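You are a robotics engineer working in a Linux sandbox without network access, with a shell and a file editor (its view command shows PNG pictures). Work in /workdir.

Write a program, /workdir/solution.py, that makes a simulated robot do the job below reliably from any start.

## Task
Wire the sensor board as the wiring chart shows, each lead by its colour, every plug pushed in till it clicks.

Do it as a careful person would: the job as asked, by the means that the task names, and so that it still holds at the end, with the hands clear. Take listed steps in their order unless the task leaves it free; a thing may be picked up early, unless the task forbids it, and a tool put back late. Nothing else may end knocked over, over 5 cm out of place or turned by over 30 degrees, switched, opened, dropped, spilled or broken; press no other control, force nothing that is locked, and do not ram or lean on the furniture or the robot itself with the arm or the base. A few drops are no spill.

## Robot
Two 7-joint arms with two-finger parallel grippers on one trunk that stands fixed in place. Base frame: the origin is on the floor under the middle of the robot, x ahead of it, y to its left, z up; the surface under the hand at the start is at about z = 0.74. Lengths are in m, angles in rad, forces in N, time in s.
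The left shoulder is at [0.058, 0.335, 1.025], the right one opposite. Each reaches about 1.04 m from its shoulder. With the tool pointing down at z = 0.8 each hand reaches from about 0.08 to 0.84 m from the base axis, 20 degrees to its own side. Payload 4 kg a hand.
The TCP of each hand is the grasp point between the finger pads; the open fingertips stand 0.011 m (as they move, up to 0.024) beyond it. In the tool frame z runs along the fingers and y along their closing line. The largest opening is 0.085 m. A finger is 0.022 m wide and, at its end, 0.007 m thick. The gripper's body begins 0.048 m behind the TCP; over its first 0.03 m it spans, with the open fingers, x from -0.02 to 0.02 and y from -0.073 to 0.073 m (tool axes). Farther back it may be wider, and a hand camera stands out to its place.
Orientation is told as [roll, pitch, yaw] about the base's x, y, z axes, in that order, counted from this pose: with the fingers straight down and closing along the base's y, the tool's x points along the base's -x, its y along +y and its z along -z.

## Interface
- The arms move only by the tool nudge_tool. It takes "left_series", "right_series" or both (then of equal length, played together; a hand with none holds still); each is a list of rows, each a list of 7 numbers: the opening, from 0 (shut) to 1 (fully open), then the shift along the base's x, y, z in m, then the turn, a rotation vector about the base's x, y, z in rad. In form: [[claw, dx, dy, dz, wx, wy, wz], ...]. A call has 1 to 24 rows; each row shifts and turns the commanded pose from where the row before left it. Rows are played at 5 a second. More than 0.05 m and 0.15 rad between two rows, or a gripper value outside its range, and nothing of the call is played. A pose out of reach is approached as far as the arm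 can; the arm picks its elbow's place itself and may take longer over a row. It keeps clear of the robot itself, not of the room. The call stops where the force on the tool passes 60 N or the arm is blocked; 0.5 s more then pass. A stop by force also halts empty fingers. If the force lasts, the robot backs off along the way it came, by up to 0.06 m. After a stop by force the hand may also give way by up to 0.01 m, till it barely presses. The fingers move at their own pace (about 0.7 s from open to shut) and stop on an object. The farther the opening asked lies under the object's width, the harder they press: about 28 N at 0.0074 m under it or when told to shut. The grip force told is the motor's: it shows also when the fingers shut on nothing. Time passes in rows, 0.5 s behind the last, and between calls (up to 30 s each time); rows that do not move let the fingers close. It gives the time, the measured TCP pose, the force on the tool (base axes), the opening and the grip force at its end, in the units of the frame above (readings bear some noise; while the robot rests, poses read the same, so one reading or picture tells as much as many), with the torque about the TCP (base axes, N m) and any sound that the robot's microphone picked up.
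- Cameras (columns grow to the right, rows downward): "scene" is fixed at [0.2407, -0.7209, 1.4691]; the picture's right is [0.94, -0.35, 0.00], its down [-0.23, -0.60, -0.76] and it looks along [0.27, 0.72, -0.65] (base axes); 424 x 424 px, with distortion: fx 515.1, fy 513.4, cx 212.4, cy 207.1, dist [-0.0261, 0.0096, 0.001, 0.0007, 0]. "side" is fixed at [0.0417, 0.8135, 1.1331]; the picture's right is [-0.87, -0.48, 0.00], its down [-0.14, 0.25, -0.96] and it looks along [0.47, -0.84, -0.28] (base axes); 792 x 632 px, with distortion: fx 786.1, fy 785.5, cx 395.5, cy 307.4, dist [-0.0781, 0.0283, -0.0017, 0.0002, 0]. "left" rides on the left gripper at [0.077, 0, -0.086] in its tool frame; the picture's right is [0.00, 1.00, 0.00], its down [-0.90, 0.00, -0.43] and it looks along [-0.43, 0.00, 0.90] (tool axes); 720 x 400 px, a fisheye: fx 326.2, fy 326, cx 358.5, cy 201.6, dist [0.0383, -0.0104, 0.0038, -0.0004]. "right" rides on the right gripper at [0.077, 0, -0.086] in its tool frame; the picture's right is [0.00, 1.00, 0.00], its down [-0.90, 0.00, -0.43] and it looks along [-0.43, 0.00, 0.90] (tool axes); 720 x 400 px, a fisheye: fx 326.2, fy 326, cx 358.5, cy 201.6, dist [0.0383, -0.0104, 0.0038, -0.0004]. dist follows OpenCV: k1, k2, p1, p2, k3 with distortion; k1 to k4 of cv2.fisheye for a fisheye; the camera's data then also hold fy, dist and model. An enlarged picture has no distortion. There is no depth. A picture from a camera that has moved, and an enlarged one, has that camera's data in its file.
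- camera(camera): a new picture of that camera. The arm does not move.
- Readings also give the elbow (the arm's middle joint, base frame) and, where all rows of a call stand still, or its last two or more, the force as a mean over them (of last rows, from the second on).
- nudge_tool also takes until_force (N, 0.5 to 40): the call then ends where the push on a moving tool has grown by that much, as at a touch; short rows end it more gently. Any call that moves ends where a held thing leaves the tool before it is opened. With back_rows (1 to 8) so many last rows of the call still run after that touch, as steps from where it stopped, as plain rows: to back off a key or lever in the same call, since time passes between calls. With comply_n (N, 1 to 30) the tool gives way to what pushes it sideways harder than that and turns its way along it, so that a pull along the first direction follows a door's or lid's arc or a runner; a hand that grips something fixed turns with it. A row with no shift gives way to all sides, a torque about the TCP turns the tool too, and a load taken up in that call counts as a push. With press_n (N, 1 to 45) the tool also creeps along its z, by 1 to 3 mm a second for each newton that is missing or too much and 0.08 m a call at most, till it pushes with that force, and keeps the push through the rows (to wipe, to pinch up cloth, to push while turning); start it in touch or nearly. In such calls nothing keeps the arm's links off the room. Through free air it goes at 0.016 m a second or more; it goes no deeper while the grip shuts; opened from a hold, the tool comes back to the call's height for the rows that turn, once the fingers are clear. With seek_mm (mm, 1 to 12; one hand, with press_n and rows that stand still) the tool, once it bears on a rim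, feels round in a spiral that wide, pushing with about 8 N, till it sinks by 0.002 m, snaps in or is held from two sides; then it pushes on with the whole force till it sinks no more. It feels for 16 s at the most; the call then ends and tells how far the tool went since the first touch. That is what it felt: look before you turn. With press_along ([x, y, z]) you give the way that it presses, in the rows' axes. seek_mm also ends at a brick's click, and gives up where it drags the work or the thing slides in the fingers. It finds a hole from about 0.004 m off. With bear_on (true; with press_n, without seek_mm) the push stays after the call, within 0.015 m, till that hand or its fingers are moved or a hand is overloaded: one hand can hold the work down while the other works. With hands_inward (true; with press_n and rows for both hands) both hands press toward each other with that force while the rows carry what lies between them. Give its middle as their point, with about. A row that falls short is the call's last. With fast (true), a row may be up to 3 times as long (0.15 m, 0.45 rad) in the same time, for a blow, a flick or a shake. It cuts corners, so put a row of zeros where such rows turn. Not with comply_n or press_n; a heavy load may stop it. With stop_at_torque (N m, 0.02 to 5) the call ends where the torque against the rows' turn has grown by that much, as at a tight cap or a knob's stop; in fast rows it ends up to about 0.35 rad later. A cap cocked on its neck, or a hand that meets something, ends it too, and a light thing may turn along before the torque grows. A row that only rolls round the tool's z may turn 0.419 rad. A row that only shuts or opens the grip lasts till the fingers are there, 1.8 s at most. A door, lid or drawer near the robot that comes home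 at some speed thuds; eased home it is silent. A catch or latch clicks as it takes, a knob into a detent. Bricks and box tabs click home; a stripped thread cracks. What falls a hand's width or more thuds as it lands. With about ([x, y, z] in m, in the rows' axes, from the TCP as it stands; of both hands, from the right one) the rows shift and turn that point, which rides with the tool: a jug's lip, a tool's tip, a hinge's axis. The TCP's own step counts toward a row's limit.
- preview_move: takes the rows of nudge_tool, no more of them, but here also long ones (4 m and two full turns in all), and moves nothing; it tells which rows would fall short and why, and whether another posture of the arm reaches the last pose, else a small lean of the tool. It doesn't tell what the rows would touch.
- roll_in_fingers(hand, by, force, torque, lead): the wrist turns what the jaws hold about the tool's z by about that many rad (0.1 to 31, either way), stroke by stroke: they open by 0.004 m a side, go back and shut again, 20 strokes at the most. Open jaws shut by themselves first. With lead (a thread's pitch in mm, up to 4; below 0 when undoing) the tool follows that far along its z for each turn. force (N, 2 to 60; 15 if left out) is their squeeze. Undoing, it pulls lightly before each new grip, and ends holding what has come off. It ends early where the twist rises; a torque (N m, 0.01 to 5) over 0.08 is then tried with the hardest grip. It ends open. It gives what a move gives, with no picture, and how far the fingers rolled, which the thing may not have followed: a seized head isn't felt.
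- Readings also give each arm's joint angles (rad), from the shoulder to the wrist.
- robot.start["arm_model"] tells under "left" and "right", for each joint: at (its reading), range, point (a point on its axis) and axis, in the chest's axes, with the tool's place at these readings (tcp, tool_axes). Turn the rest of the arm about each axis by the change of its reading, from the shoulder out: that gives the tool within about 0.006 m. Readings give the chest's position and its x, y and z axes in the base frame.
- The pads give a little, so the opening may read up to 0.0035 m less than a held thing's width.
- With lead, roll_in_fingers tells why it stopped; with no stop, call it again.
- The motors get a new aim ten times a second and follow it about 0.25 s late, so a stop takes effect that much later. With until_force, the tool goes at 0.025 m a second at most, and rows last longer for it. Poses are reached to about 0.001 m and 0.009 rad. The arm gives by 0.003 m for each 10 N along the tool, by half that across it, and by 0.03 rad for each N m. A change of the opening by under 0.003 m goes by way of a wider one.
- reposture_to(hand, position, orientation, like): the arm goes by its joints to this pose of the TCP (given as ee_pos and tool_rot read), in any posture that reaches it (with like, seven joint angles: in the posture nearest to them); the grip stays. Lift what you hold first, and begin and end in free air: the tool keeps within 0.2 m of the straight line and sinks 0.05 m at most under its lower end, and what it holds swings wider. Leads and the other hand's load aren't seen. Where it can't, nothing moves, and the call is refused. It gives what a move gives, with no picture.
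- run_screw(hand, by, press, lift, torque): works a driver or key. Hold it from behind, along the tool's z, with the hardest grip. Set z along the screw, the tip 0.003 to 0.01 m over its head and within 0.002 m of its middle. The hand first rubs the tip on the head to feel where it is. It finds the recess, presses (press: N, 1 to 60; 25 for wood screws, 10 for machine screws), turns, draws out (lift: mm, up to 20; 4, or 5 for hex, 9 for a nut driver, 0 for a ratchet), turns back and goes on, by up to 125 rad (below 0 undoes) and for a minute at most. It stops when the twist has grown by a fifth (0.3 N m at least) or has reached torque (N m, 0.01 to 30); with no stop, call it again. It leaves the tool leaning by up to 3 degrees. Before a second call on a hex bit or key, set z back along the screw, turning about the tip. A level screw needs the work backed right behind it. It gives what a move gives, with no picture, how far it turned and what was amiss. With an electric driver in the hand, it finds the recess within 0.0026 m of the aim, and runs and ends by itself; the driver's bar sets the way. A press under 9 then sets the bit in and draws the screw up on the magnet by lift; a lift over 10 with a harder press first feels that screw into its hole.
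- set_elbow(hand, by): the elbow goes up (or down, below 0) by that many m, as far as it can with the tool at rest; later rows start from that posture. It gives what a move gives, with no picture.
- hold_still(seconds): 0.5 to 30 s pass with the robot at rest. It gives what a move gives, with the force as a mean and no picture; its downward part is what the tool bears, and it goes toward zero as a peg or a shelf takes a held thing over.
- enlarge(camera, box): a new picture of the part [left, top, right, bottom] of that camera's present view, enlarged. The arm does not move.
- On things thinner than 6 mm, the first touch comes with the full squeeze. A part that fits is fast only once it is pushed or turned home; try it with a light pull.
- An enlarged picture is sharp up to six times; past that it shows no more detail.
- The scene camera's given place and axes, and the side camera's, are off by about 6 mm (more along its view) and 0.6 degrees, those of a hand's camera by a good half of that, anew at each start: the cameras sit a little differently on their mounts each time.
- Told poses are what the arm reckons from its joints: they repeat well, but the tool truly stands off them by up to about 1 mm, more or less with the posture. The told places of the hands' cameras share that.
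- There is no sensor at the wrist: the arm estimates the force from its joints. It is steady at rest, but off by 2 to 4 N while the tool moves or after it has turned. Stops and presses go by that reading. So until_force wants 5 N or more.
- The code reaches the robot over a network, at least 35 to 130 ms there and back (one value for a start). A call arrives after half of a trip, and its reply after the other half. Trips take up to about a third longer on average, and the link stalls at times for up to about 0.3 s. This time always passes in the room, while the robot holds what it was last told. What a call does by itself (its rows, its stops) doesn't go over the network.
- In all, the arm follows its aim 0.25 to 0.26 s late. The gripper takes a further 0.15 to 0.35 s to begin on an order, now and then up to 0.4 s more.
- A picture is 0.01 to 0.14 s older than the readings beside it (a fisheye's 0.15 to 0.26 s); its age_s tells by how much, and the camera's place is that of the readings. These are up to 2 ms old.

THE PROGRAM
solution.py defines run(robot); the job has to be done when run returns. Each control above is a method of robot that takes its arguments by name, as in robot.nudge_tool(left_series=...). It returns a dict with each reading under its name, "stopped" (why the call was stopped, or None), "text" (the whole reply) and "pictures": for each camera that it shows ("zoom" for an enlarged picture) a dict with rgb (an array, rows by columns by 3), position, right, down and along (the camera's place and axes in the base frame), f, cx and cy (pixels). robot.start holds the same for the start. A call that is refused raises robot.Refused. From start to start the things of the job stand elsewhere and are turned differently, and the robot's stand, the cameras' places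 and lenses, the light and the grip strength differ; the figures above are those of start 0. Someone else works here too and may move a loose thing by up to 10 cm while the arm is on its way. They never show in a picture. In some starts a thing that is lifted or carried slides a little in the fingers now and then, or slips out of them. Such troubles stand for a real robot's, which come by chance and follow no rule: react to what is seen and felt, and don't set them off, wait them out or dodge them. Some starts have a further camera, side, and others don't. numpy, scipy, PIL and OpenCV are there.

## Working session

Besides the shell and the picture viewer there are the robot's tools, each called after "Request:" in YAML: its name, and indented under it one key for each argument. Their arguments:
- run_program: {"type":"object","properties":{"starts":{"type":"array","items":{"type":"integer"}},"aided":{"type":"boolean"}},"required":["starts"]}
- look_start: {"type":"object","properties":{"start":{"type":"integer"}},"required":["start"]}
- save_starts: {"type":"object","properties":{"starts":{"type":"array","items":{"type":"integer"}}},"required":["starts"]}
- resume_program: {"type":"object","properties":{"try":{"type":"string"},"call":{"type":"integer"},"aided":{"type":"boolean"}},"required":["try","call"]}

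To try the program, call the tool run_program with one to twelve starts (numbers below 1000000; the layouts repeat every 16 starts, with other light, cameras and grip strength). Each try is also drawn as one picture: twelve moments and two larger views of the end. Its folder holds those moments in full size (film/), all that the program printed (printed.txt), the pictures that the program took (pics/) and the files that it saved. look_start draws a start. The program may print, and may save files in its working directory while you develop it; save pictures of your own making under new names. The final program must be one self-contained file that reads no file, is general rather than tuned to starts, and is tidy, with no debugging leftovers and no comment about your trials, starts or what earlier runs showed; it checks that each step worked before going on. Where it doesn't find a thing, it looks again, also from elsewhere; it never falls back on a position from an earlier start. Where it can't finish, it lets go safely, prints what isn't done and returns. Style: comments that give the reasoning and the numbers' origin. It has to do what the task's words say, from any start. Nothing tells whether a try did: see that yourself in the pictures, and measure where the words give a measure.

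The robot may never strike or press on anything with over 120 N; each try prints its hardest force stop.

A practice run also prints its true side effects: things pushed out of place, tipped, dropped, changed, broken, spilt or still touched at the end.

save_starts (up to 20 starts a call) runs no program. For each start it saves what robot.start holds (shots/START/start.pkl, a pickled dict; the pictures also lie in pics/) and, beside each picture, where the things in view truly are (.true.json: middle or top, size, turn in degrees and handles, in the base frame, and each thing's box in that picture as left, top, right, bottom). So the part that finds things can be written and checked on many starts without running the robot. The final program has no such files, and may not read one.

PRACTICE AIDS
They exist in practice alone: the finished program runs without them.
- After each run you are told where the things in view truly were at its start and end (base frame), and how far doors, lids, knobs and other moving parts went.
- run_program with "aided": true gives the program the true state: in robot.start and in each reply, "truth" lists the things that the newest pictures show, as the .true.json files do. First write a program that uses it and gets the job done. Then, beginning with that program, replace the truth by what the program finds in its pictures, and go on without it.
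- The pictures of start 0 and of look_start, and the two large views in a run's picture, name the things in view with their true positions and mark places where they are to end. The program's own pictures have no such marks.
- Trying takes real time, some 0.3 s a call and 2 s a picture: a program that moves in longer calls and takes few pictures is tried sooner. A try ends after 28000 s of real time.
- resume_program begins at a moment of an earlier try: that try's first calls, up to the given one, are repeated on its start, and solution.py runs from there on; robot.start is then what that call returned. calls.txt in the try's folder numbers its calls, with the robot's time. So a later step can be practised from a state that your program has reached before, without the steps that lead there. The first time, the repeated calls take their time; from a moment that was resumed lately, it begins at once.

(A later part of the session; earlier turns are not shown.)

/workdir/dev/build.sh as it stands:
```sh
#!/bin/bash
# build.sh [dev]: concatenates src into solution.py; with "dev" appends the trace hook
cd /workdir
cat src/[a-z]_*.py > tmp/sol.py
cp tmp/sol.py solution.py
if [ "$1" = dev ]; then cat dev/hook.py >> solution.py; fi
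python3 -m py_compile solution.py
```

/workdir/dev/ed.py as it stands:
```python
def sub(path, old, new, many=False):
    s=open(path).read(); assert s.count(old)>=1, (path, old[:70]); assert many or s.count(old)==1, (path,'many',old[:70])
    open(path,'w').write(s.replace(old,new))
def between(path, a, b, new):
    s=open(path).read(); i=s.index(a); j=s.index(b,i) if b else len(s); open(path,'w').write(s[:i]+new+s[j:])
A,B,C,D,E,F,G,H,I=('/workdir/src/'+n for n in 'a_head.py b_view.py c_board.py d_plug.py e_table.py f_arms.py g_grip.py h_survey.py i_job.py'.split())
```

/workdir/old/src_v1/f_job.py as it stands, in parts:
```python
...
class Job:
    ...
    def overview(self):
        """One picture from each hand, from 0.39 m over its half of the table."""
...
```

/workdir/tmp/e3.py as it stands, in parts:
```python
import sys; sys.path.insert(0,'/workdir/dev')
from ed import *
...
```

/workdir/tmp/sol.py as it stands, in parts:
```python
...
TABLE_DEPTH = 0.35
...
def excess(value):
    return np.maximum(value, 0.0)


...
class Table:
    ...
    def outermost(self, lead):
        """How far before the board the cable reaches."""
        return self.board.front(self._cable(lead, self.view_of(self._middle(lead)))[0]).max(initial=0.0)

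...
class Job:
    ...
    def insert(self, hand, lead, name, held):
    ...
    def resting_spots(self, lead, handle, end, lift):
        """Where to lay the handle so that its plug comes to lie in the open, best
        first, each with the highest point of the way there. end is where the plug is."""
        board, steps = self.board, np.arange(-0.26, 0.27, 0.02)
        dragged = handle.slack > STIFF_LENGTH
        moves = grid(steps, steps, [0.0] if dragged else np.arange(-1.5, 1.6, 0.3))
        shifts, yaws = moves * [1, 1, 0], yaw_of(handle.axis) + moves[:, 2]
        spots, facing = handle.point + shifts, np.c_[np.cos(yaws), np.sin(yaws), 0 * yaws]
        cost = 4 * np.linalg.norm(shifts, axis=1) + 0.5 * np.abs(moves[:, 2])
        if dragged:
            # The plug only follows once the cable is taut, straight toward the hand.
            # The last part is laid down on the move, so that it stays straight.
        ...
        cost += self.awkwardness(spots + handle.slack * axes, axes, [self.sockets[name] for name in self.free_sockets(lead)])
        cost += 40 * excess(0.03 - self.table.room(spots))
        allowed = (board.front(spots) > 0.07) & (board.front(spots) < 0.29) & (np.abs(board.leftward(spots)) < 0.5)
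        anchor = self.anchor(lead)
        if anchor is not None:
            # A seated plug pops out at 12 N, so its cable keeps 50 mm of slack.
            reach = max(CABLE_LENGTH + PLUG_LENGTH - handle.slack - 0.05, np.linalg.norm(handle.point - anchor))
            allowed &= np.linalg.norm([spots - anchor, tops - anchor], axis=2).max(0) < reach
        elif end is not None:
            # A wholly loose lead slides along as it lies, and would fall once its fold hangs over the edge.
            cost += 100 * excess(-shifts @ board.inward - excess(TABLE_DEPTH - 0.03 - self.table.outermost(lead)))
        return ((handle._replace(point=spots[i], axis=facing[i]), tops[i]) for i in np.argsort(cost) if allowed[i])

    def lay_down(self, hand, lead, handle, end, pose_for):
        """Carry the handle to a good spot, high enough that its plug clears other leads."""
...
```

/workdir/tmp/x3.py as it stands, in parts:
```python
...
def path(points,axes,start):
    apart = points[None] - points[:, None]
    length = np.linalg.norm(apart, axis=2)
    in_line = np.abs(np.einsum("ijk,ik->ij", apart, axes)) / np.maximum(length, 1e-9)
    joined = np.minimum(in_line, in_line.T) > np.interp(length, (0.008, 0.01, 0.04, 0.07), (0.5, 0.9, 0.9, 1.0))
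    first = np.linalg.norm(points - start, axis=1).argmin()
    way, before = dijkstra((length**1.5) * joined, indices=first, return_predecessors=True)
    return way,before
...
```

View /workdir/tmp/m.png

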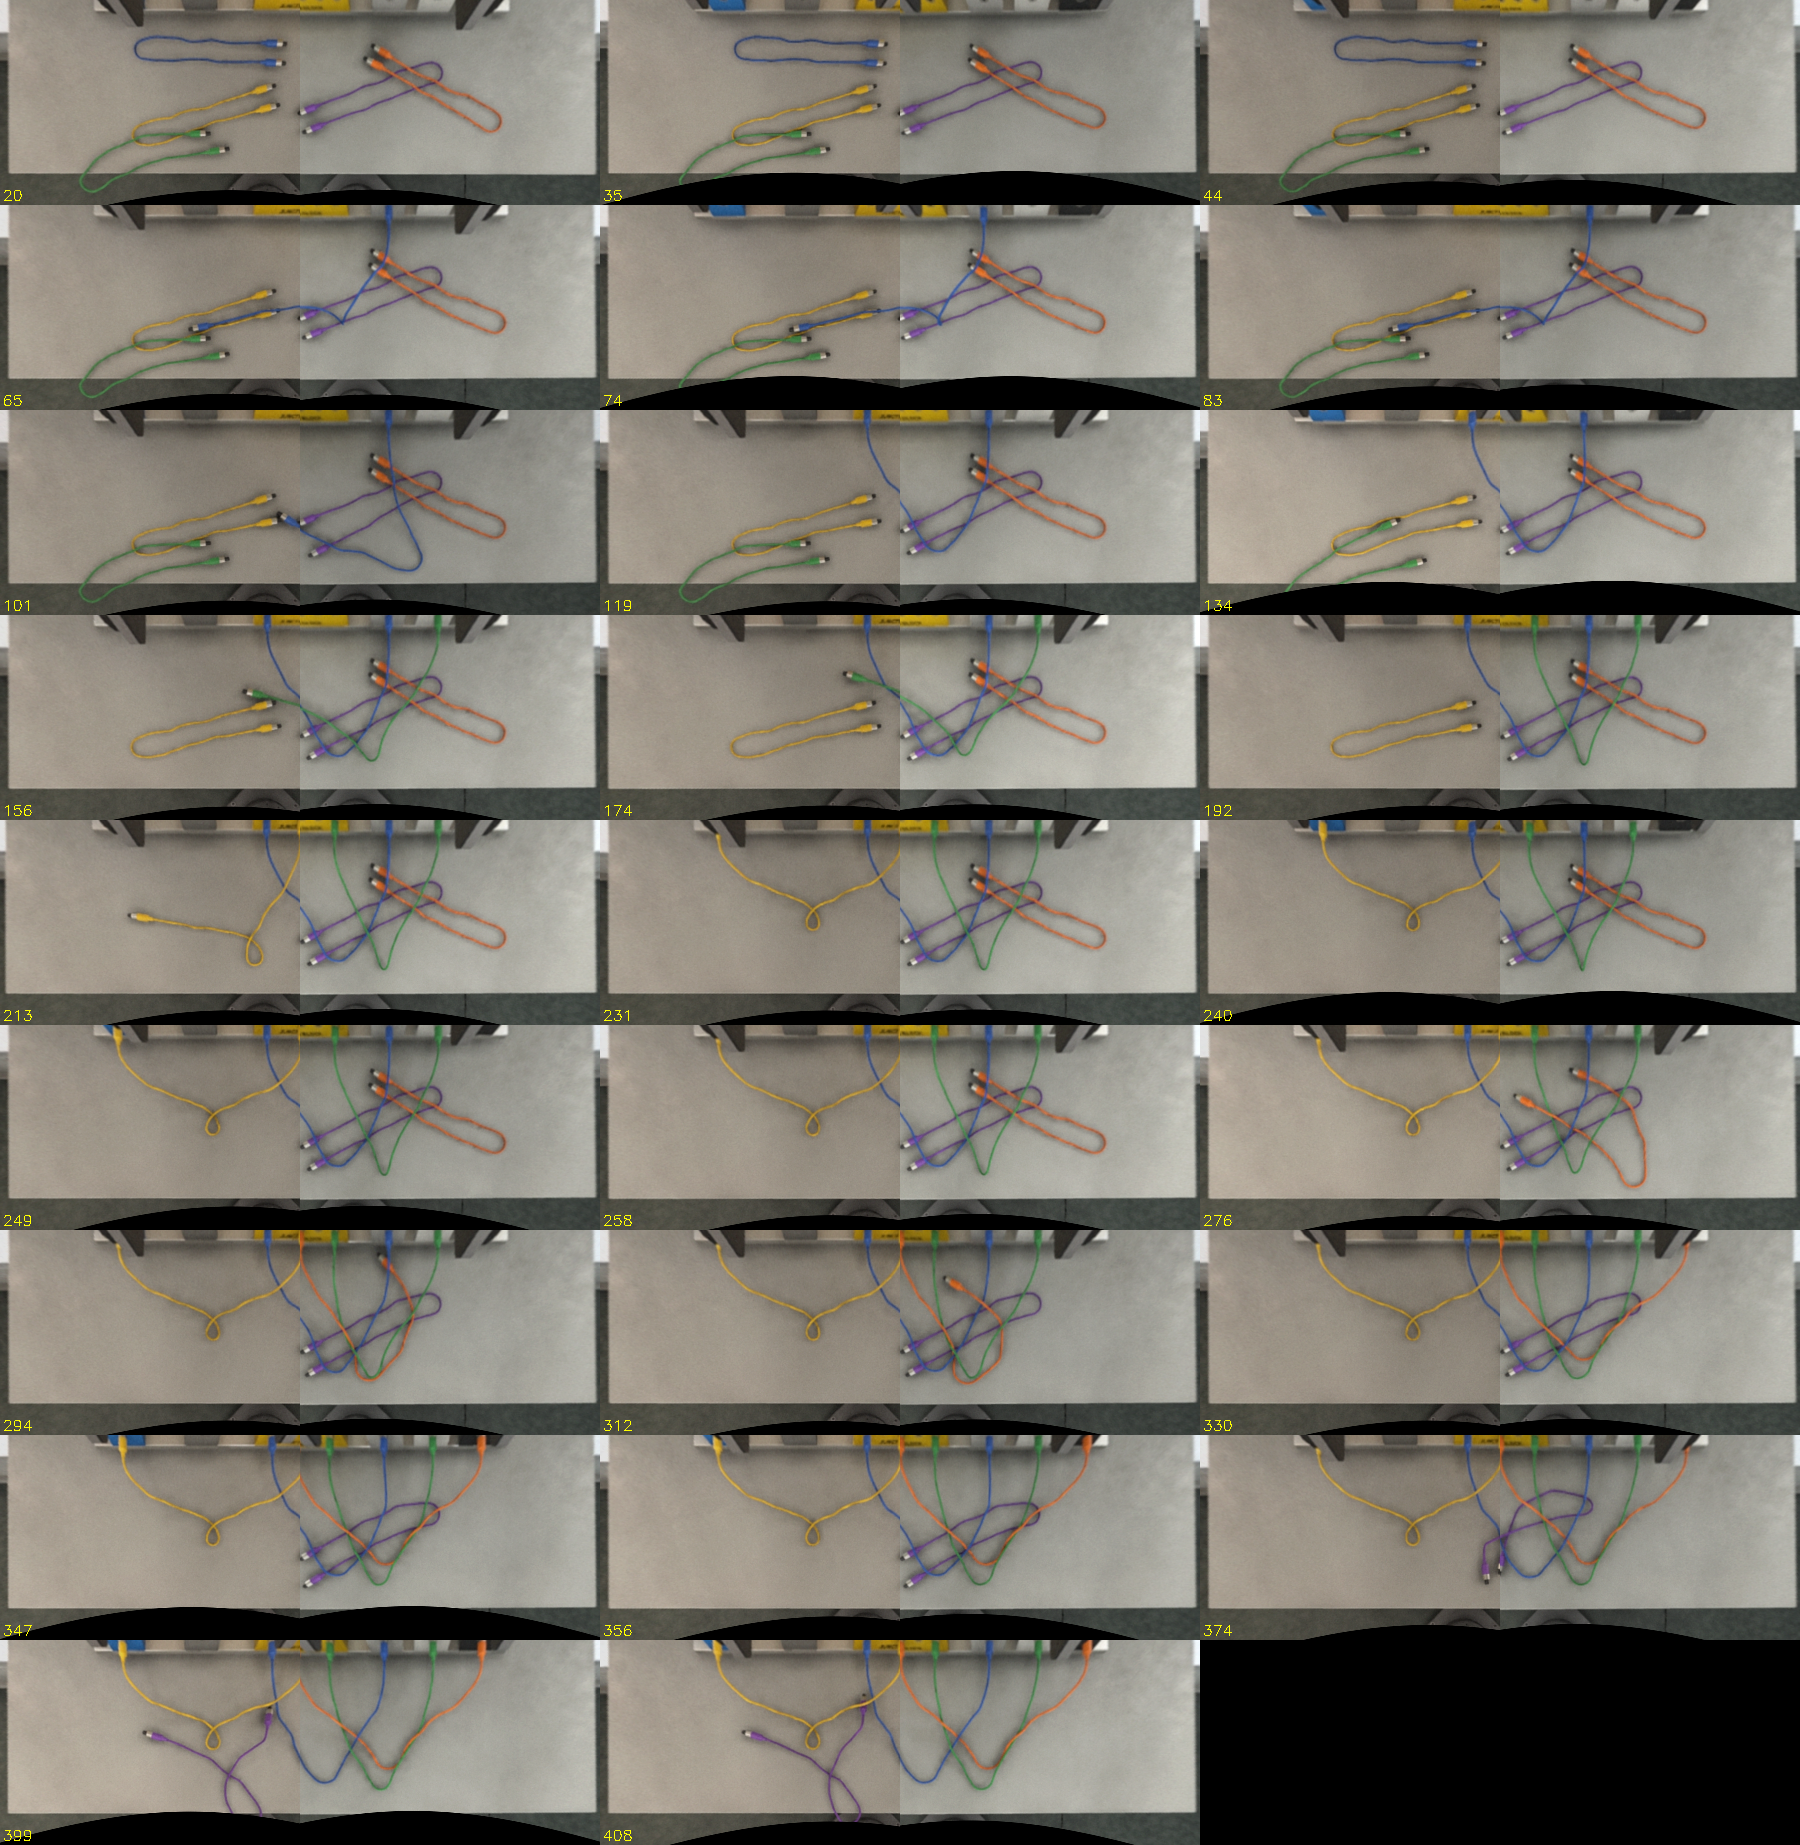

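```bash
cd /workdir && python - <<'EOF'
import sys; sys.path.insert(0,'/workdir/dev')
from ed import *
between(I,'        elif end is not None:','        return ((handle._replace','''        else:
            # A wholly loose lead slides along as it lies, and would fall once its fold hangs over the edge.
            margin = 0.0 if end is None else excess(TABLE_DEPTH - 0.03 - self.table.outermost(lead))
            cost += 100 * excess(-shifts @ board.inward - margin)
''')
sub(I,'''each with the highest point of the way there. end is where the plug is."""''','''each with the highest point of the way there. end is where the plug
        is, or None if the lead has been moved since the overview."""''')
EOF
dev/build.sh dev && cp -r src old/src_v9
```

```text
(no output)
```

Request:
run_program:
  starts: [112,113,114,115,116,117,118,119,120,121,122,123]

```text
start 112: the program ran to its end; ended at 77 s after 35 calls; force stops 0; side effects: none; picture: runs/022_start112/film.png
truly, at the start (base frame, m): yellow lead middle [0.434, 0.34, 0.743]; yellow plug middle [0.363, 0.18, 0.748], turned -178.0 degrees; yellow plug middle [0.412, 0.175, 0.748], turned -160.0 degrees; purple lead middle [0.323, -0.176, 0.743]; purple plug middle [0.269, -0.014, 0.747], turned -169.0 degrees; purple plug middle [0.31, -0.005, 0.747], turned -169.0 degrees; blue lead middle [0.387, 0.241, 0.745]; blue plug middle [0.414, 0.064, 0.747], turned 12.0 degrees; blue plug middle [0.447, 0.095, 0.747], turned 4.0 degrees; green lead middle [0.305, 0.252, 0.743]; green plug middle [0.275, 0.084, 0.747], turned 177.0 degrees; green plug middle [0.317, 0.082, 0.747], turned 177.0 degrees; orange lead middle [0.464, -0.233, 0.743]; orange plug middle [0.382, -0.083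, 0.747], turned -159.0 degrees; orange plug middle [0.421, -0.067, 0.747], turned -159.0 degrees; wiring chart middle [0.805, -0.035, 0.903], turned -92.0 degrees
truly, at the end (base frame, m): yellow lead middle [0.434, 0.34, 0.743]; yellow plug middle [0.363, 0.18, 0.748], turned -178.0 degrees; yellow plug middle [0.412, 0.175, 0.748], turned -160.0 degrees; purple lead middle [0.323, -0.176, 0.743]; purple plug middle [0.269, -0.014, 0.747], turned -169.0 degrees; purple plug middle [0.31, -0.005, 0.747], turned -169.0 degrees; blue lead middle [0.387, 0.241, 0.745]; blue plug middle [0.414, 0.064, 0.747], turned 12.0 degrees; blue plug middle [0.447, 0.095, 0.747], turned 4.0 degrees; green lead middle [0.305, 0.252, 0.743]; green plug middle [0.275, 0.084, 0.747], turned 177.0 degrees; green plug middle [0.317, 0.082, 0.747], turned 177.0 degrees; orange lead middle [0.464, -0.233, 0.743]; orange plug middle [0.382, -0.083, 0.747], turned -159.0 degrees; orange plug middle [0.421, -0.067, 0.747], turned -159.0 degrees
[16FS] [23FS] [28FS] [35FS] Nothing is wired: the board could not be surveyed.
real s 50

start 113: the program ran to its end; ended at 1481 s after 773 calls; force stops 0; side effects: none; picture: runs/022_start113/film.png
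truly, at the start (base frame, m): yellow lead middle [0.577, 0.103, 0.743]; yellow plug middle [0.507, -0.053, 0.747], turned 163.0 degrees; yellow plug middle [0.547, -0.065, 0.747], turned 162.0 degrees; purple lead middle [0.559, -0.441, 0.745]; purple plug middle [0.456, -0.3, 0.748], turned -144.0 degrees; purple plug middle [0.497, -0.286, 0.748], turned 2.0 degrees; blue lead middle [0.701, 0.127, 0.781]; blue plug middle [0.607, 0.008, 0.747], turned -30.0 degrees; blue plug middle [0.643, -0.012, 0.747], turned -31.0 degrees; green lead middle [0.38, 0.162, 0.741]; green plug middle [0.416, -0.006, 0.747], turned -160.0 degrees; green plug middle [0.455, 0.009, 0.747], turned -160.0 degrees; orange lead middle [0.559, -0.355, 0.744]; orange plug middle [0.615, -0.192, 0.747], turned -29.0 degrees; orange plug middle [0.653, -0.216, 0.747], turned -17.0 degrees
truly, at the end (base frame, m): yellow lead middle [0.578, 0.096, 0.766]; yellow plug middle [0.693, 0.275, 0.79], turned -92.0 degrees; yellow plug middle [0.693, -0.083, 0.789], turned 129.0 degrees; purple lead middle [0.589, -0.015, 0.774]; purple plug middle [0.693, 0.121, 0.789], turned -68.0 degrees; purple plug middle [0.693, -0.15, 0.79], turned -92.0 degrees; blue lead middle [0.55, -0.125, 0.765]; blue plug middle [0.693, -0.015, 0.789], turned 104.0 degrees; blue plug middle [0.694, -0.29, 0.79], turned 91.0 degrees; green lead middle [0.534, -0.291, 0.764]; green plug middle [0.693, -0.185, 0.789], turned -91.0 degrees; green plug middle [0.693, -0.385, 0.789], turned -85.0 degrees; orange lead middle [0.577, -0.297, 0.771]; orange plug middle [0.693, -0.48, 0.789], turned -89.0 degrees; orange plug middle [0.693, -0.116, 0.789], turned -83.0 degrees
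3p 3d 6p 6d 1p 1d [151D] 4p [182P] [192R] [209caught] 4~213 [222P] [239caught] 4~89 [255D] [269D] 4~155 4d [325caught] 5~440 [338P] [355caught] 5~603 [368P] 5~309 5d lead 4: has come out of port 4.
4p [456R] 5~17 [485R] [495R] 5~345 [524P] [534P] [544R] 5~68 [573R] [583P] [596D] [607R] 5~226 5p All leads are plugged in.
real s 1464

start 114: the program ran to its end; ended at 837 s after 469 calls; force stops 0; side effects: none; picture: runs/022_start114/film.png
truly, at the start (base frame, m): yellow lead middle [0.524, 0.252, 0.743]; yellow plug middle [0.494, 0.082, 0.747], turned -6.0 degrees; yellow plug middle [0.534, 0.085, 0.747], turned -180.0 degrees; purple lead middle [0.498, -0.312, 0.744]; purple plug middle [0.457, -0.153, 0.747], turned -7.0 degrees; purple plug middle [0.526, -0.133, 0.748], turned -172.0 degrees; blue lead middle [0.616, 0.27, 0.743]; blue plug middle [0.582, 0.108, 0.747], turned -12.0 degrees; blue plug middle [0.623, 0.096, 0.747], turned 2.0 degrees; green lead middle [0.4, 0.348, 0.743]; green plug middle [0.445, 0.183, 0.747], turned -157.0 degrees; green plug middle [0.484, 0.199, 0.747], turned -157.0 degrees; orange lead middle [0.546, -0.202, 0.743]; orange plug middle [0.583, -0.035, 0.747], turned 161.0 degrees; orange plug middle [0.622, -0.048, 0.747], turned 144.0 degrees
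truly, at the end (base frame, m): yellow lead middle [0.555, 0.196, 0.758]; yellow plug middle [0.693, 0.017, 0.789], turned -131.0 degrees; yellow plug middle [0.693, 0.375, 0.789], turned -150.0 degrees; purple lead middle [0.539, 0.084, 0.76]; purple plug middle [0.692, 0.22, 0.789], turned 83.0 degrees; purple plug middle [0.693, -0.051, 0.789], turned 73.0 degrees; blue lead middle [0.544, -0.064, 0.761]; blue plug middle [0.693, -0.191, 0.789], turned 98.0 degrees; blue plug middle [0.693, 0.085, 0.789], turned 89.0 degrees; green lead middle [0.568, -0.212, 0.761]; green plug middle [0.693, -0.285, 0.789], turned 97.0 degrees; green plug middle [0.693, -0.086, 0.789], turned 108.0 degrees; orange lead middle [0.554, -0.199, 0.763]; orange plug middle [0.693, -0.017, 0.789], turned 83.0 degrees; orange plug middle [0.693, -0.38, 0.789], turned 69.0 degrees
3p 3d 1d 1p 6p 6~69 6d [168R] 5d 5p 4p [248caught] 4~251 [268caught] 4~271 4~148 4d [377D] [398D] All leads are plugged in.
real s 757

start 115: the program ran to its end; ended at 905 s after 462 calls; force stops 0; side effects: none; picture: runs/022_start115/film.png
truly, at the start (base frame, m): yellow lead middle [0.376, 0.188, 0.747]; yellow plug middle [0.41, 0.023, 0.747], turned -159.0 degrees; yellow plug middle [0.449, 0.038, 0.747], turned -159.0 degrees; purple lead middle [0.371, -0.318, 0.744]; purple plug middle [0.353, -0.147, 0.747], turned 0.0 degrees; purple plug middle [0.394, -0.151, 0.747], turned -179.0 degrees; blue lead middle [0.432, 0.286, 0.745]; blue plug middle [0.517, 0.14, 0.747], turned -138.0 degrees; blue plug middle [0.556, 0.167, 0.747], turned -146.0 degrees; green lead middle [0.42, 0.327, 0.743]; green plug middle [0.316, 0.192, 0.747], turned 151.0 degrees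; green plug middle [0.351, 0.171, 0.747], turned 153.0 degrees; orange lead middle [0.466, -0.225, 0.744]; orange plug middle [0.532, -0.071, 0.747], turned 159.0 degrees; orange plug middle [0.571, -0.087, 0.747], turned 150.0 degrees; wiring chart middle [0.795, -0.019, 0.903], turned -90.0 degrees
truly, at the end (base frame, m): yellow lead middle [0.475, 0.198, 0.776]; yellow plug middle [0.593, 0.017, 0.789], turned 77.0 degrees; yellow plug middle [0.593, 0.375, 0.789], turned 84.0 degrees; purple lead middle [0.503, 0.088, 0.76]; purple plug middle [0.593, -0.051, 0.79], turned 83.0 degrees; purple plug middle [0.593, 0.22, 0.789], turned 85.0 degrees; blue lead middle [0.442, -0.061, 0.757]; blue plug middle [0.593, -0.19, 0.789], turned -108.0 degrees; blue plug middle [0.593, 0.085, 0.789], turned 96.0 degrees; green lead middle [0.475, -0.176, 0.781]; green plug middle [0.593, -0.085, 0.789], turned -97.0 degrees; green plug middle [0.593, -0.285, 0.789], turned 77.0 degrees; orange lead middle [0.457, -0.198, 0.759]; orange plug middle [0.593, -0.017, 0.789], turned 85.0 degrees; orange plug middle [0.593, -0.38, 0.789], turned 81.0 degrees
4p 4d 1d [92R] 1p [122R] [132R] [148slip] 5d 5p [202W] 6~112 [232R] 3~192 3p 3d 6p 6d All leads are plugged in.
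real s 803

start 116: the program ran to its end; ended at 1000 s after 504 calls; force stops 0; side effects: none; picture: runs/022_start116/film.png
truly, at the start (base frame, m): yellow lead middle [0.467, 0.256, 0.743]; yellow plug middle [0.405, 0.089, 0.747], turned 162.0 degrees; yellow plug middle [0.449, 0.096, 0.747], turned 165.0 degrees; purple lead middle [0.405, -0.24, 0.743]; purple plug middle [0.346, -0.08, 0.747], turned -167.0 degrees; purple plug middle [0.387, -0.071, 0.747], turned -168.0 degrees; blue lead middle [0.533, 0.373, 0.744]; blue plug middle [0.535, 0.215, 0.748], turned 15.0 degrees; blue plug middle [0.564, 0.197, 0.747], turned 3.0 degrees; green lead middle [0.368, 0.33, 0.743]; green plug middle [0.314, 0.169, 0.747], turned 168.0 degrees; green plug middle [0.355, 0.16, 0.747], turned 168.0 degrees; orange lead middle [0.536, -0.202, 0.743]; orange plug middle [0.518, -0.033, 0.747], turned 179.0 degrees; orange plug middle [0.56, -0.033, 0.747], turned 178.0 degrees; wiring chart middle [0.837, 0.104, 0.903], turned -82.0 degrees
truly, at the end (base frame, m): yellow lead middle [0.481, 0.246, 0.76]; yellow plug middle [0.593, 0.425, 0.789], turned -119.0 degrees; yellow plug middle [0.593, 0.067, 0.789], turned 99.0 degrees; purple lead middle [0.471, 0.128, 0.76]; purple plug middle [0.593, -0.001, 0.79], turned -91.0 degrees; purple plug middle [0.593, 0.271, 0.789], turned 80.0 degrees; blue lead middle [0.493, -0.012, 0.777]; blue plug middle [0.593, -0.14, 0.789], turned -67.0 degrees; blue plug middle [0.593, 0.135, 0.79], turned 94.0 degrees; green lead middle [0.464, -0.108, 0.769]; green plug middle [0.594, -0.235, 0.79], turned -87.0 degrees; green plug middle [0.593, -0.035, 0.79], turned -111.0 degrees;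 orange lead middle [0.456, -0.137, 0.767]; orange plug middle [0.593, 0.033, 0.789], turned 76.0 degrees; orange plug middle [0.593, -0.33, 0.79], turned 91.0 degrees
4p [45P] 4d 6p [102slip] 6~40 6d 1~339 3p 3d 1d 1p [254D] [264R] [277D] 5~158 [307R] [317R] 5~67 5d 5p All leads are plugged in.
real s 841

start 117: the program ran to its end; ended at 693 s after 367 calls; force stops 0; side effects: none; picture: runs/022_start117/film.png
truly, at the start (base frame, m): yellow lead middle [0.459, 0.175, 0.747]; yellow plug middle [0.5, 0.013, 0.747], turned -158.0 degrees; yellow plug middle [0.539, 0.029, 0.747], turned -158.0 degrees; purple lead middle [0.414, -0.296, 0.743]; purple plug middle [0.443, -0.128, 0.747], turned 163.0 degrees; purple plug middle [0.483, -0.14, 0.747], turned 162.0 degrees; blue lead middle [0.576, 0.261, 0.744]; blue plug middle [0.621, 0.098, 0.747], turned -160.0 degrees; blue plug middle [0.66, 0.112, 0.747], turned -157.0 degrees; green lead middle [0.489, 0.283, 0.744]; green plug middle [0.417, 0.128, 0.747], turned 162.0 degrees; green plug middle [0.458, 0.115, 0.747], turned 162.0 degrees; orange lead middle [0.647, -0.288, 0.743]; orange plug middle [0.608, -0.121, 0.747], turned -174.0 degrees; orange plug middle [0.65, -0.117, 0.747], turned -175.0 degrees
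truly, at the end (base frame, m): yellow lead middle [0.553, 0.191, 0.762]; yellow plug middle [0.693, 0.017, 0.789], turned -97.0 degrees; yellow plug middle [0.693, 0.375, 0.789], turned 109.0 degrees; purple lead middle [0.539, 0.085, 0.76]; purple plug middle [0.693, 0.221, 0.788], turned 72.0 degrees; purple plug middle [0.693, -0.051, 0.789], turned 81.0 degrees; blue lead middle [0.596, -0.062, 0.767]; blue plug middle [0.693, 0.085, 0.79], turned 85.0 degrees; blue plug middle [0.693, -0.191, 0.789], turned 110.0 degrees; green lead middle [0.544, -0.187, 0.765]; green plug middle [0.693, -0.085, 0.789], turned -121.0 degrees; green plug middle [0.693, -0.285, 0.789], turned 91.0 degrees; orange lead middle [0.556, -0.196, 0.757]; orange plug middle [0.693, -0.017, 0.789], turned -79.0 degrees; orange plug middle [0.693, -0.38, 0.789], turned 83.0 degrees
4p 4d 1d 1p 3p 3d 5d 5p 6~-3 6p 6d All leads are plugged in.
real s 598

start 118: the program ran to its end; ended at 668 s after 357 calls; force stops 0; side effects: none; picture: runs/022_start118/film.png
truly, at the start (base frame, m): yellow lead middle [0.389, 0.198, 0.743]; yellow plug middle [0.417, 0.029, 0.747], turned -164.0 degrees; yellow plug middle [0.458, 0.041, 0.747], turned -164.0 degrees; purple lead middle [0.429, -0.225, 0.743]; purple plug middle [0.351, -0.073, 0.747], turned -160.0 degrees; purple plug middle [0.391, -0.058, 0.747], turned -161.0 degrees; blue lead middle [0.552, 0.292, 0.743]; blue plug middle [0.518, 0.133, 0.747], turned -21.0 degrees; blue plug middle [0.557, 0.119, 0.747], turned -20.0 degrees; green lead middle [0.256, 0.315, 0.721]; green plug middle [0.302, 0.154, 0.747], turned -152.0 degrees; green plug middle [0.339, 0.175, 0.747], turned -151.0 degrees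; orange lead middle [0.559, -0.226, 0.743]; orange plug middle [0.513, -0.065, 0.747], turned -168.0 degrees; orange plug middle [0.554, -0.055, 0.747], turned -168.0 degrees
truly, at the end (base frame, m): yellow lead middle [0.453, 0.19, 0.771]; yellow plug middle [0.593, 0.017, 0.789], turned -101.0 degrees; yellow plug middle [0.593, 0.375, 0.789], turned 87.0 degrees; purple lead middle [0.462, 0.114, 0.788]; purple plug middle [0.593, 0.221, 0.789], turned 81.0 degrees; purple plug middle [0.593, -0.05, 0.789], turned 92.0 degrees; blue lead middle [0.444, -0.077, 0.762]; blue plug middle [0.593, -0.19, 0.789], turned 112.0 degrees; blue plug middle [0.593, 0.085, 0.79], turned -81.0 degrees; green lead middle [0.446, -0.173, 0.776]; green plug middle [0.593, -0.285, 0.789], turned -88.0 degrees; green plug middle [0.593, -0.085, 0.789], turned -91.0 degrees; orange lead middle [0.452, -0.195, 0.759]; orange plug middle [0.593, -0.017, 0.79], turned 75.0 degrees; orange plug middle [0.594, -0.38, 0.79], turned -72.0 degrees
4p 4d 6p 6d 1d 1p 3p 3d [189R] 5d 5p All leads are plugged in.
real s 569

start 119: the program ran to its end; ended at 672 s after 366 calls; force stops 0; side effects: none; picture: runs/022_start119/film.png
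truly, at the start (base frame, m): yellow lead middle [0.376, 0.292, 0.743]; yellow plug middle [0.403, 0.125, 0.747], turned -164.0 degrees; yellow plug middle [0.444, 0.134, 0.747], turned -164.0 degrees; purple lead middle [0.444, -0.13, 0.743]; purple plug middle [0.361, 0.021, 0.747], turned -160.0 degrees; purple plug middle [0.401, 0.034, 0.747], turned -158.0 degrees; blue lead middle [0.53, 0.282, 0.743]; blue plug middle [0.501, 0.114, 0.747], turned -3.0 degrees; blue plug middle [0.543, 0.111, 0.747], turned -2.0 degrees; green lead middle [0.29, 0.417, 0.743]; green plug middle [0.31, 0.235, 0.747], turned -170.0 degrees; green plug middle [0.347, 0.276, 0.748], turned -179.0 degrees; orange lead middle [0.432, -0.266, 0.745]; orange plug middle [0.501, -0.11, 0.748], turned 157.0 degrees; orange plug middle [0.527, -0.126, 0.748], turned -43.0 degrees
truly, at the end (base frame, m): yellow lead middle [0.532, 0.241, 0.788]; yellow plug middle [0.593, 0.067, 0.789], turned -122.0 degrees; yellow plug middle [0.593, 0.425, 0.79], turned 89.0 degrees; purple lead middle [0.439, 0.129, 0.76]; purple plug middle [0.593, 0.27, 0.789], turned 74.0 degrees; purple plug middle [0.593, -0.001, 0.789], turned 71.0 degrees; blue lead middle [0.441, -0.003, 0.757]; blue plug middle [0.593, -0.141, 0.789], turned -132.0 degrees; blue plug middle [0.593, 0.135, 0.789], turned -99.0 degrees; green lead middle [0.451, -0.126, 0.763]; green plug middle [0.593, -0.035, 0.79], turned 125.0 degrees; green plug middle [0.593, -0.236, 0.789], turned 120.0 degrees; orange lead middle [0.457, -0.147, 0.757]; orange plug middle [0.593, 0.033, 0.789], turned 65.0 degrees; orange plug middle [0.593, -0.33, 0.789], turned -38.0 degrees
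4p 4d 1d 1p 6d 6~-3 6p 3p 3d 5p 5d All leads are plugged in.
real s 611

start 120: the program ran to its end; ended at 927 s after 505 calls; force stops 0; side effects: none; picture: runs/022_start120/film.png
truly, at the start (base frame, m): yellow lead middle [0.588, 0.217, 0.745]; yellow plug middle [0.518, 0.063, 0.747], turned -21.0 degrees; yellow plug middle [0.564, 0.048, 0.747], turned -12.0 degrees; purple lead middle [0.387, -0.323, 0.742]; purple plug middle [0.43, -0.157, 0.747], turned -22.0 degrees; purple plug middle [0.469, -0.173, 0.747], turned -22.0 degrees; blue lead middle [0.57, 0.224, 0.745]; blue plug middle [0.641, 0.073, 0.747], turned -161.0 degrees; blue plug middle [0.673, 0.089, 0.747], turned -146.0 degrees; green lead middle [0.526, 0.266, 0.747]; green plug middle [0.401, 0.154, 0.748], turned 128.0 degrees; green plug middle [0.439, 0.125, 0.747], turned 154.0 degrees; orange lead middle [0.667, -0.313, 0.743]; orange plug middle [0.622, -0.163, 0.747], turned -148.0 degrees; orange plug middle [0.657, -0.14, 0.747], turned -149.0 degrees
truly, at the end (base frame, m): yellow lead middle [0.57, 0.122, 0.777]; yellow plug middle [0.693, -0.032, 0.789], turned 99.0 degrees; yellow plug middle [0.693, 0.325, 0.789], turned 72.0 degrees; purple lead middle [0.552, 0.032, 0.769]; purple plug middle [0.693, -0.101, 0.79], turned -90.0 degrees; purple plug middle [0.693, 0.171, 0.789], turned -73.0 degrees; blue lead middle [0.543, -0.102, 0.765]; blue plug middle [0.693, -0.24, 0.789], turned 97.0 degrees; blue plug middle [0.693, 0.035, 0.789], turned 96.0 degrees; green lead middle [0.555, -0.227, 0.766]; green plug middle [0.693, -0.135, 0.789], turned -91.0 degrees; green plug middle [0.693, -0.335, 0.789], turned 75.0 degrees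; orange lead middle [0.555, -0.238, 0.771]; orange plug middle [0.693, -0.067, 0.789], turned -2.0 degrees; orange plug middle [0.693, -0.43, 0.789], turned 92.0 degrees
4p 4d 5d 5p 6~17 6p 6d 1d 1~93 [210W] [224D] [242caught] 1~259 1p 3~183 3p 3d [383D] [449D] [470D] All leads are plugged in.
real s 835

start 121: the program ran to its end; ended at 777 s after 408 calls; force stops 0; side effects: none; picture: runs/022_start121/film.png
truly, at the start (base frame, m): yellow lead middle [0.501, 0.23, 0.743]; yellow plug middle [0.414, 0.083, 0.747], turned 156.0 degrees; yellow plug middle [0.452, 0.066, 0.747], turned 156.0 degrees; purple lead middle [0.35, -0.167, 0.743]; purple plug middle [0.37, 0.003, 0.747], turned 166.0 degrees; purple plug middle [0.411, -0.007, 0.747], turned 165.0 degrees; blue lead middle [0.56, 0.244, 0.744]; blue plug middle [0.505, 0.086, 0.747], turned -18.0 degrees; blue plug middle [0.545, 0.073, 0.747], turned -18.0 degrees; green lead middle [0.336, 0.284, 0.743]; green plug middle [0.321, 0.114, 0.747], turned -178.0 degrees; green plug middle [0.363, 0.116, 0.747], turned -178.0 degrees; orange lead middle [0.456, -0.346, 0.743]; orange plug middle [0.502, -0.181, 0.747], turned 157.0 degrees; orange plug middle [0.541, -0.198, 0.747], turned 156.0 degrees; wiring chart middle [0.807, 0.074, 0.903], turned -87.0 degrees
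truly, at the end (base frame, m): yellow lead middle [0.455, 0.192, 0.767]; yellow plug middle [0.593, 0.017, 0.789], turned -141.0 degrees; yellow plug middle [0.593, 0.375, 0.789], turned 89.0 degrees; purple lead middle [0.456, 0.082, 0.765]; purple plug middle [0.593, -0.051, 0.789], turned -7.0 degrees; purple plug middle [0.593, 0.22, 0.789], turned -60.0 degrees; blue lead middle [0.438, -0.058, 0.76]; blue plug middle [0.593, -0.19, 0.789], turned 104.0 degrees; blue plug middle [0.593, 0.085, 0.79], turned 92.0 degrees; green lead middle [0.432, -0.185, 0.759]; green plug middle [0.593, -0.285, 0.789], turned 143.0 degrees; green plug middle [0.593, -0.085, 0.789], turned 176.0 degrees; orange lead middle [0.456, -0.199, 0.76]; orange plug middle [0.593, -0.017, 0.789], turned 38.0 degrees; orange plug middle [0.593, -0.38, 0.79], turned 88.0 degrees
4p [45R] [58D] 4~152 4d 6p 6d 1d 1p 3p 3d 5~-3 5p 5d All leads are plugged in.
real s 673

start 122: the program ran to its end; ended at 858 s after 459 calls; force stops 0; side effects: none; picture: runs/022_start122/film.png
truly, at the start (base frame, m): yellow lead middle [0.495, 0.28, 0.744]; yellow plug middle [0.442, 0.116, 0.747], turned 172.0 degrees; yellow plug middle [0.478, 0.113, 0.747], turned 171.0 degrees; purple lead middle [0.469, -0.197, 0.745]; purple plug middle [0.366, -0.06, 0.747], turned -149.0 degrees; purple plug middle [0.403, -0.04, 0.747], turned -151.0 degrees; blue lead middle [0.545, 0.259, 0.744]; blue plug middle [0.529, 0.091, 0.747], turned -6.0 degrees; blue plug middle [0.567, 0.088, 0.747], turned 2.0 degrees; green lead middle [0.356, 0.366, 0.743]; green plug middle [0.386, 0.198, 0.747], turned -163.0 degrees; green plug middle [0.426, 0.211, 0.747], turned -163.0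 degrees; orange lead middle [0.488, -0.178, 0.744]; orange plug middle [0.535, -0.015, 0.747], turned -15.0 degrees; orange plug middle [0.573, -0.03, 0.747], turned -21.0 degrees
truly, at the end (base frame, m): yellow lead middle [0.504, 0.241, 0.77]; yellow plug middle [0.643, 0.067, 0.789], turned -101.0 degrees; yellow plug middle [0.643, 0.425, 0.789], turned 88.0 degrees; purple lead middle [0.489, 0.127, 0.764]; purple plug middle [0.643, 0.27, 0.789], turned -81.0 degrees; purple plug middle [0.643, -0.001, 0.789], turned 69.0 degrees; blue lead middle [0.516, 0.003, 0.766]; blue plug middle [0.643, 0.135, 0.79], turned -87.0 degrees; blue plug middle [0.643, -0.14, 0.79], turned 96.0 degrees; green lead middle [0.51, -0.096, 0.764]; green plug middle [0.643, -0.035, 0.79], turned -110.0 degrees; green plug middle [0.643, -0.235, 0.79], turned 89.0 degrees; orange lead middle [0.513, -0.133, 0.767]; orange plug middle [0.643, -0.33, 0.789], turned 93.0 degrees; orange plug middle [0.643, 0.033, 0.79], turned 88.0 degrees
6p 6d [66R] 3p 3d [117R] 1d 1p [168R] 5p 5d [218P] [231D] [244D] 4p [277R] [291W] 4~410 4d All leads are plugged in.
real s 781

start 123: the program ran to its end; ended at 717 s after 396 calls; force stops 0; side effects: none; picture: runs/022_start123/film.png
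truly, at the start (base frame, m): yellow lead middle [0.398, 0.266, 0.745]; yellow plug middle [0.434, 0.102, 0.748], turned -135.0 degrees; yellow plug middle [0.469, 0.109, 0.747], turned 10.0 degrees; purple lead middle [0.387, -0.337, 0.744]; purple plug middle [0.339, -0.172, 0.747], turned -171.0 degrees; purple plug middle [0.38, -0.167, 0.747], turned -175.0 degrees; blue lead middle [0.577, 0.216, 0.743]; blue plug middle [0.519, 0.068, 0.747], turned -34.0 degrees; blue plug middle [0.554, 0.045, 0.747], turned -33.0 degrees; green lead middle [0.432, 0.217, 0.743]; green plug middle [0.312, 0.095, 0.747], turned -30.0 degrees; green plug middle [0.348, 0.074, 0.747], turned 159.0 degrees; orange lead middle [0.457, -0.254, 0.744]; orange plug middle [0.496, -0.089, 0.747], turned -16.0 degrees; orange plug middle [0.535, -0.101, 0.747], turned -22.0 degrees; wiring chart middle [0.808, -0.105, 0.903], turned -94.0 degrees
truly, at the end (base frame, m): yellow lead middle [0.5, 0.148, 0.757]; yellow plug middle [0.593, 0.325, 0.789], turned 121.0 degrees; yellow plug middle [0.593, -0.033, 0.789], turned 99.0 degrees; purple lead middle [0.44, 0.036, 0.76]; purple plug middle [0.593, 0.17, 0.789], turned 65.0 degrees; purple plug middle [0.594, -0.101, 0.79], turned 89.0 degrees; blue lead middle [0.443, -0.12, 0.758]; blue plug middle [0.593, -0.24, 0.789], turned 99.0 degrees; blue plug middle [0.593, 0.035, 0.789], turned 134.0 degrees; green lead middle [0.434, -0.23, 0.767]; green plug middle [0.593, -0.135, 0.789], turned -60.0 degrees; green plug middle [0.593, -0.335, 0.789], turned -116.0 degrees; orange lead middle [0.481, -0.248, 0.762]; orange plug middle [0.594, -0.43, 0.79], turned 33.0 degrees; orange plug middle [0.593, -0.067, 0.789], turned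 -84.0 degrees
4p 4d 1d 1p 3p [134caught] 3~234 3d 6d 6p [209R] 5~87 5d 5p All leads are plugged in.
real s 639
```

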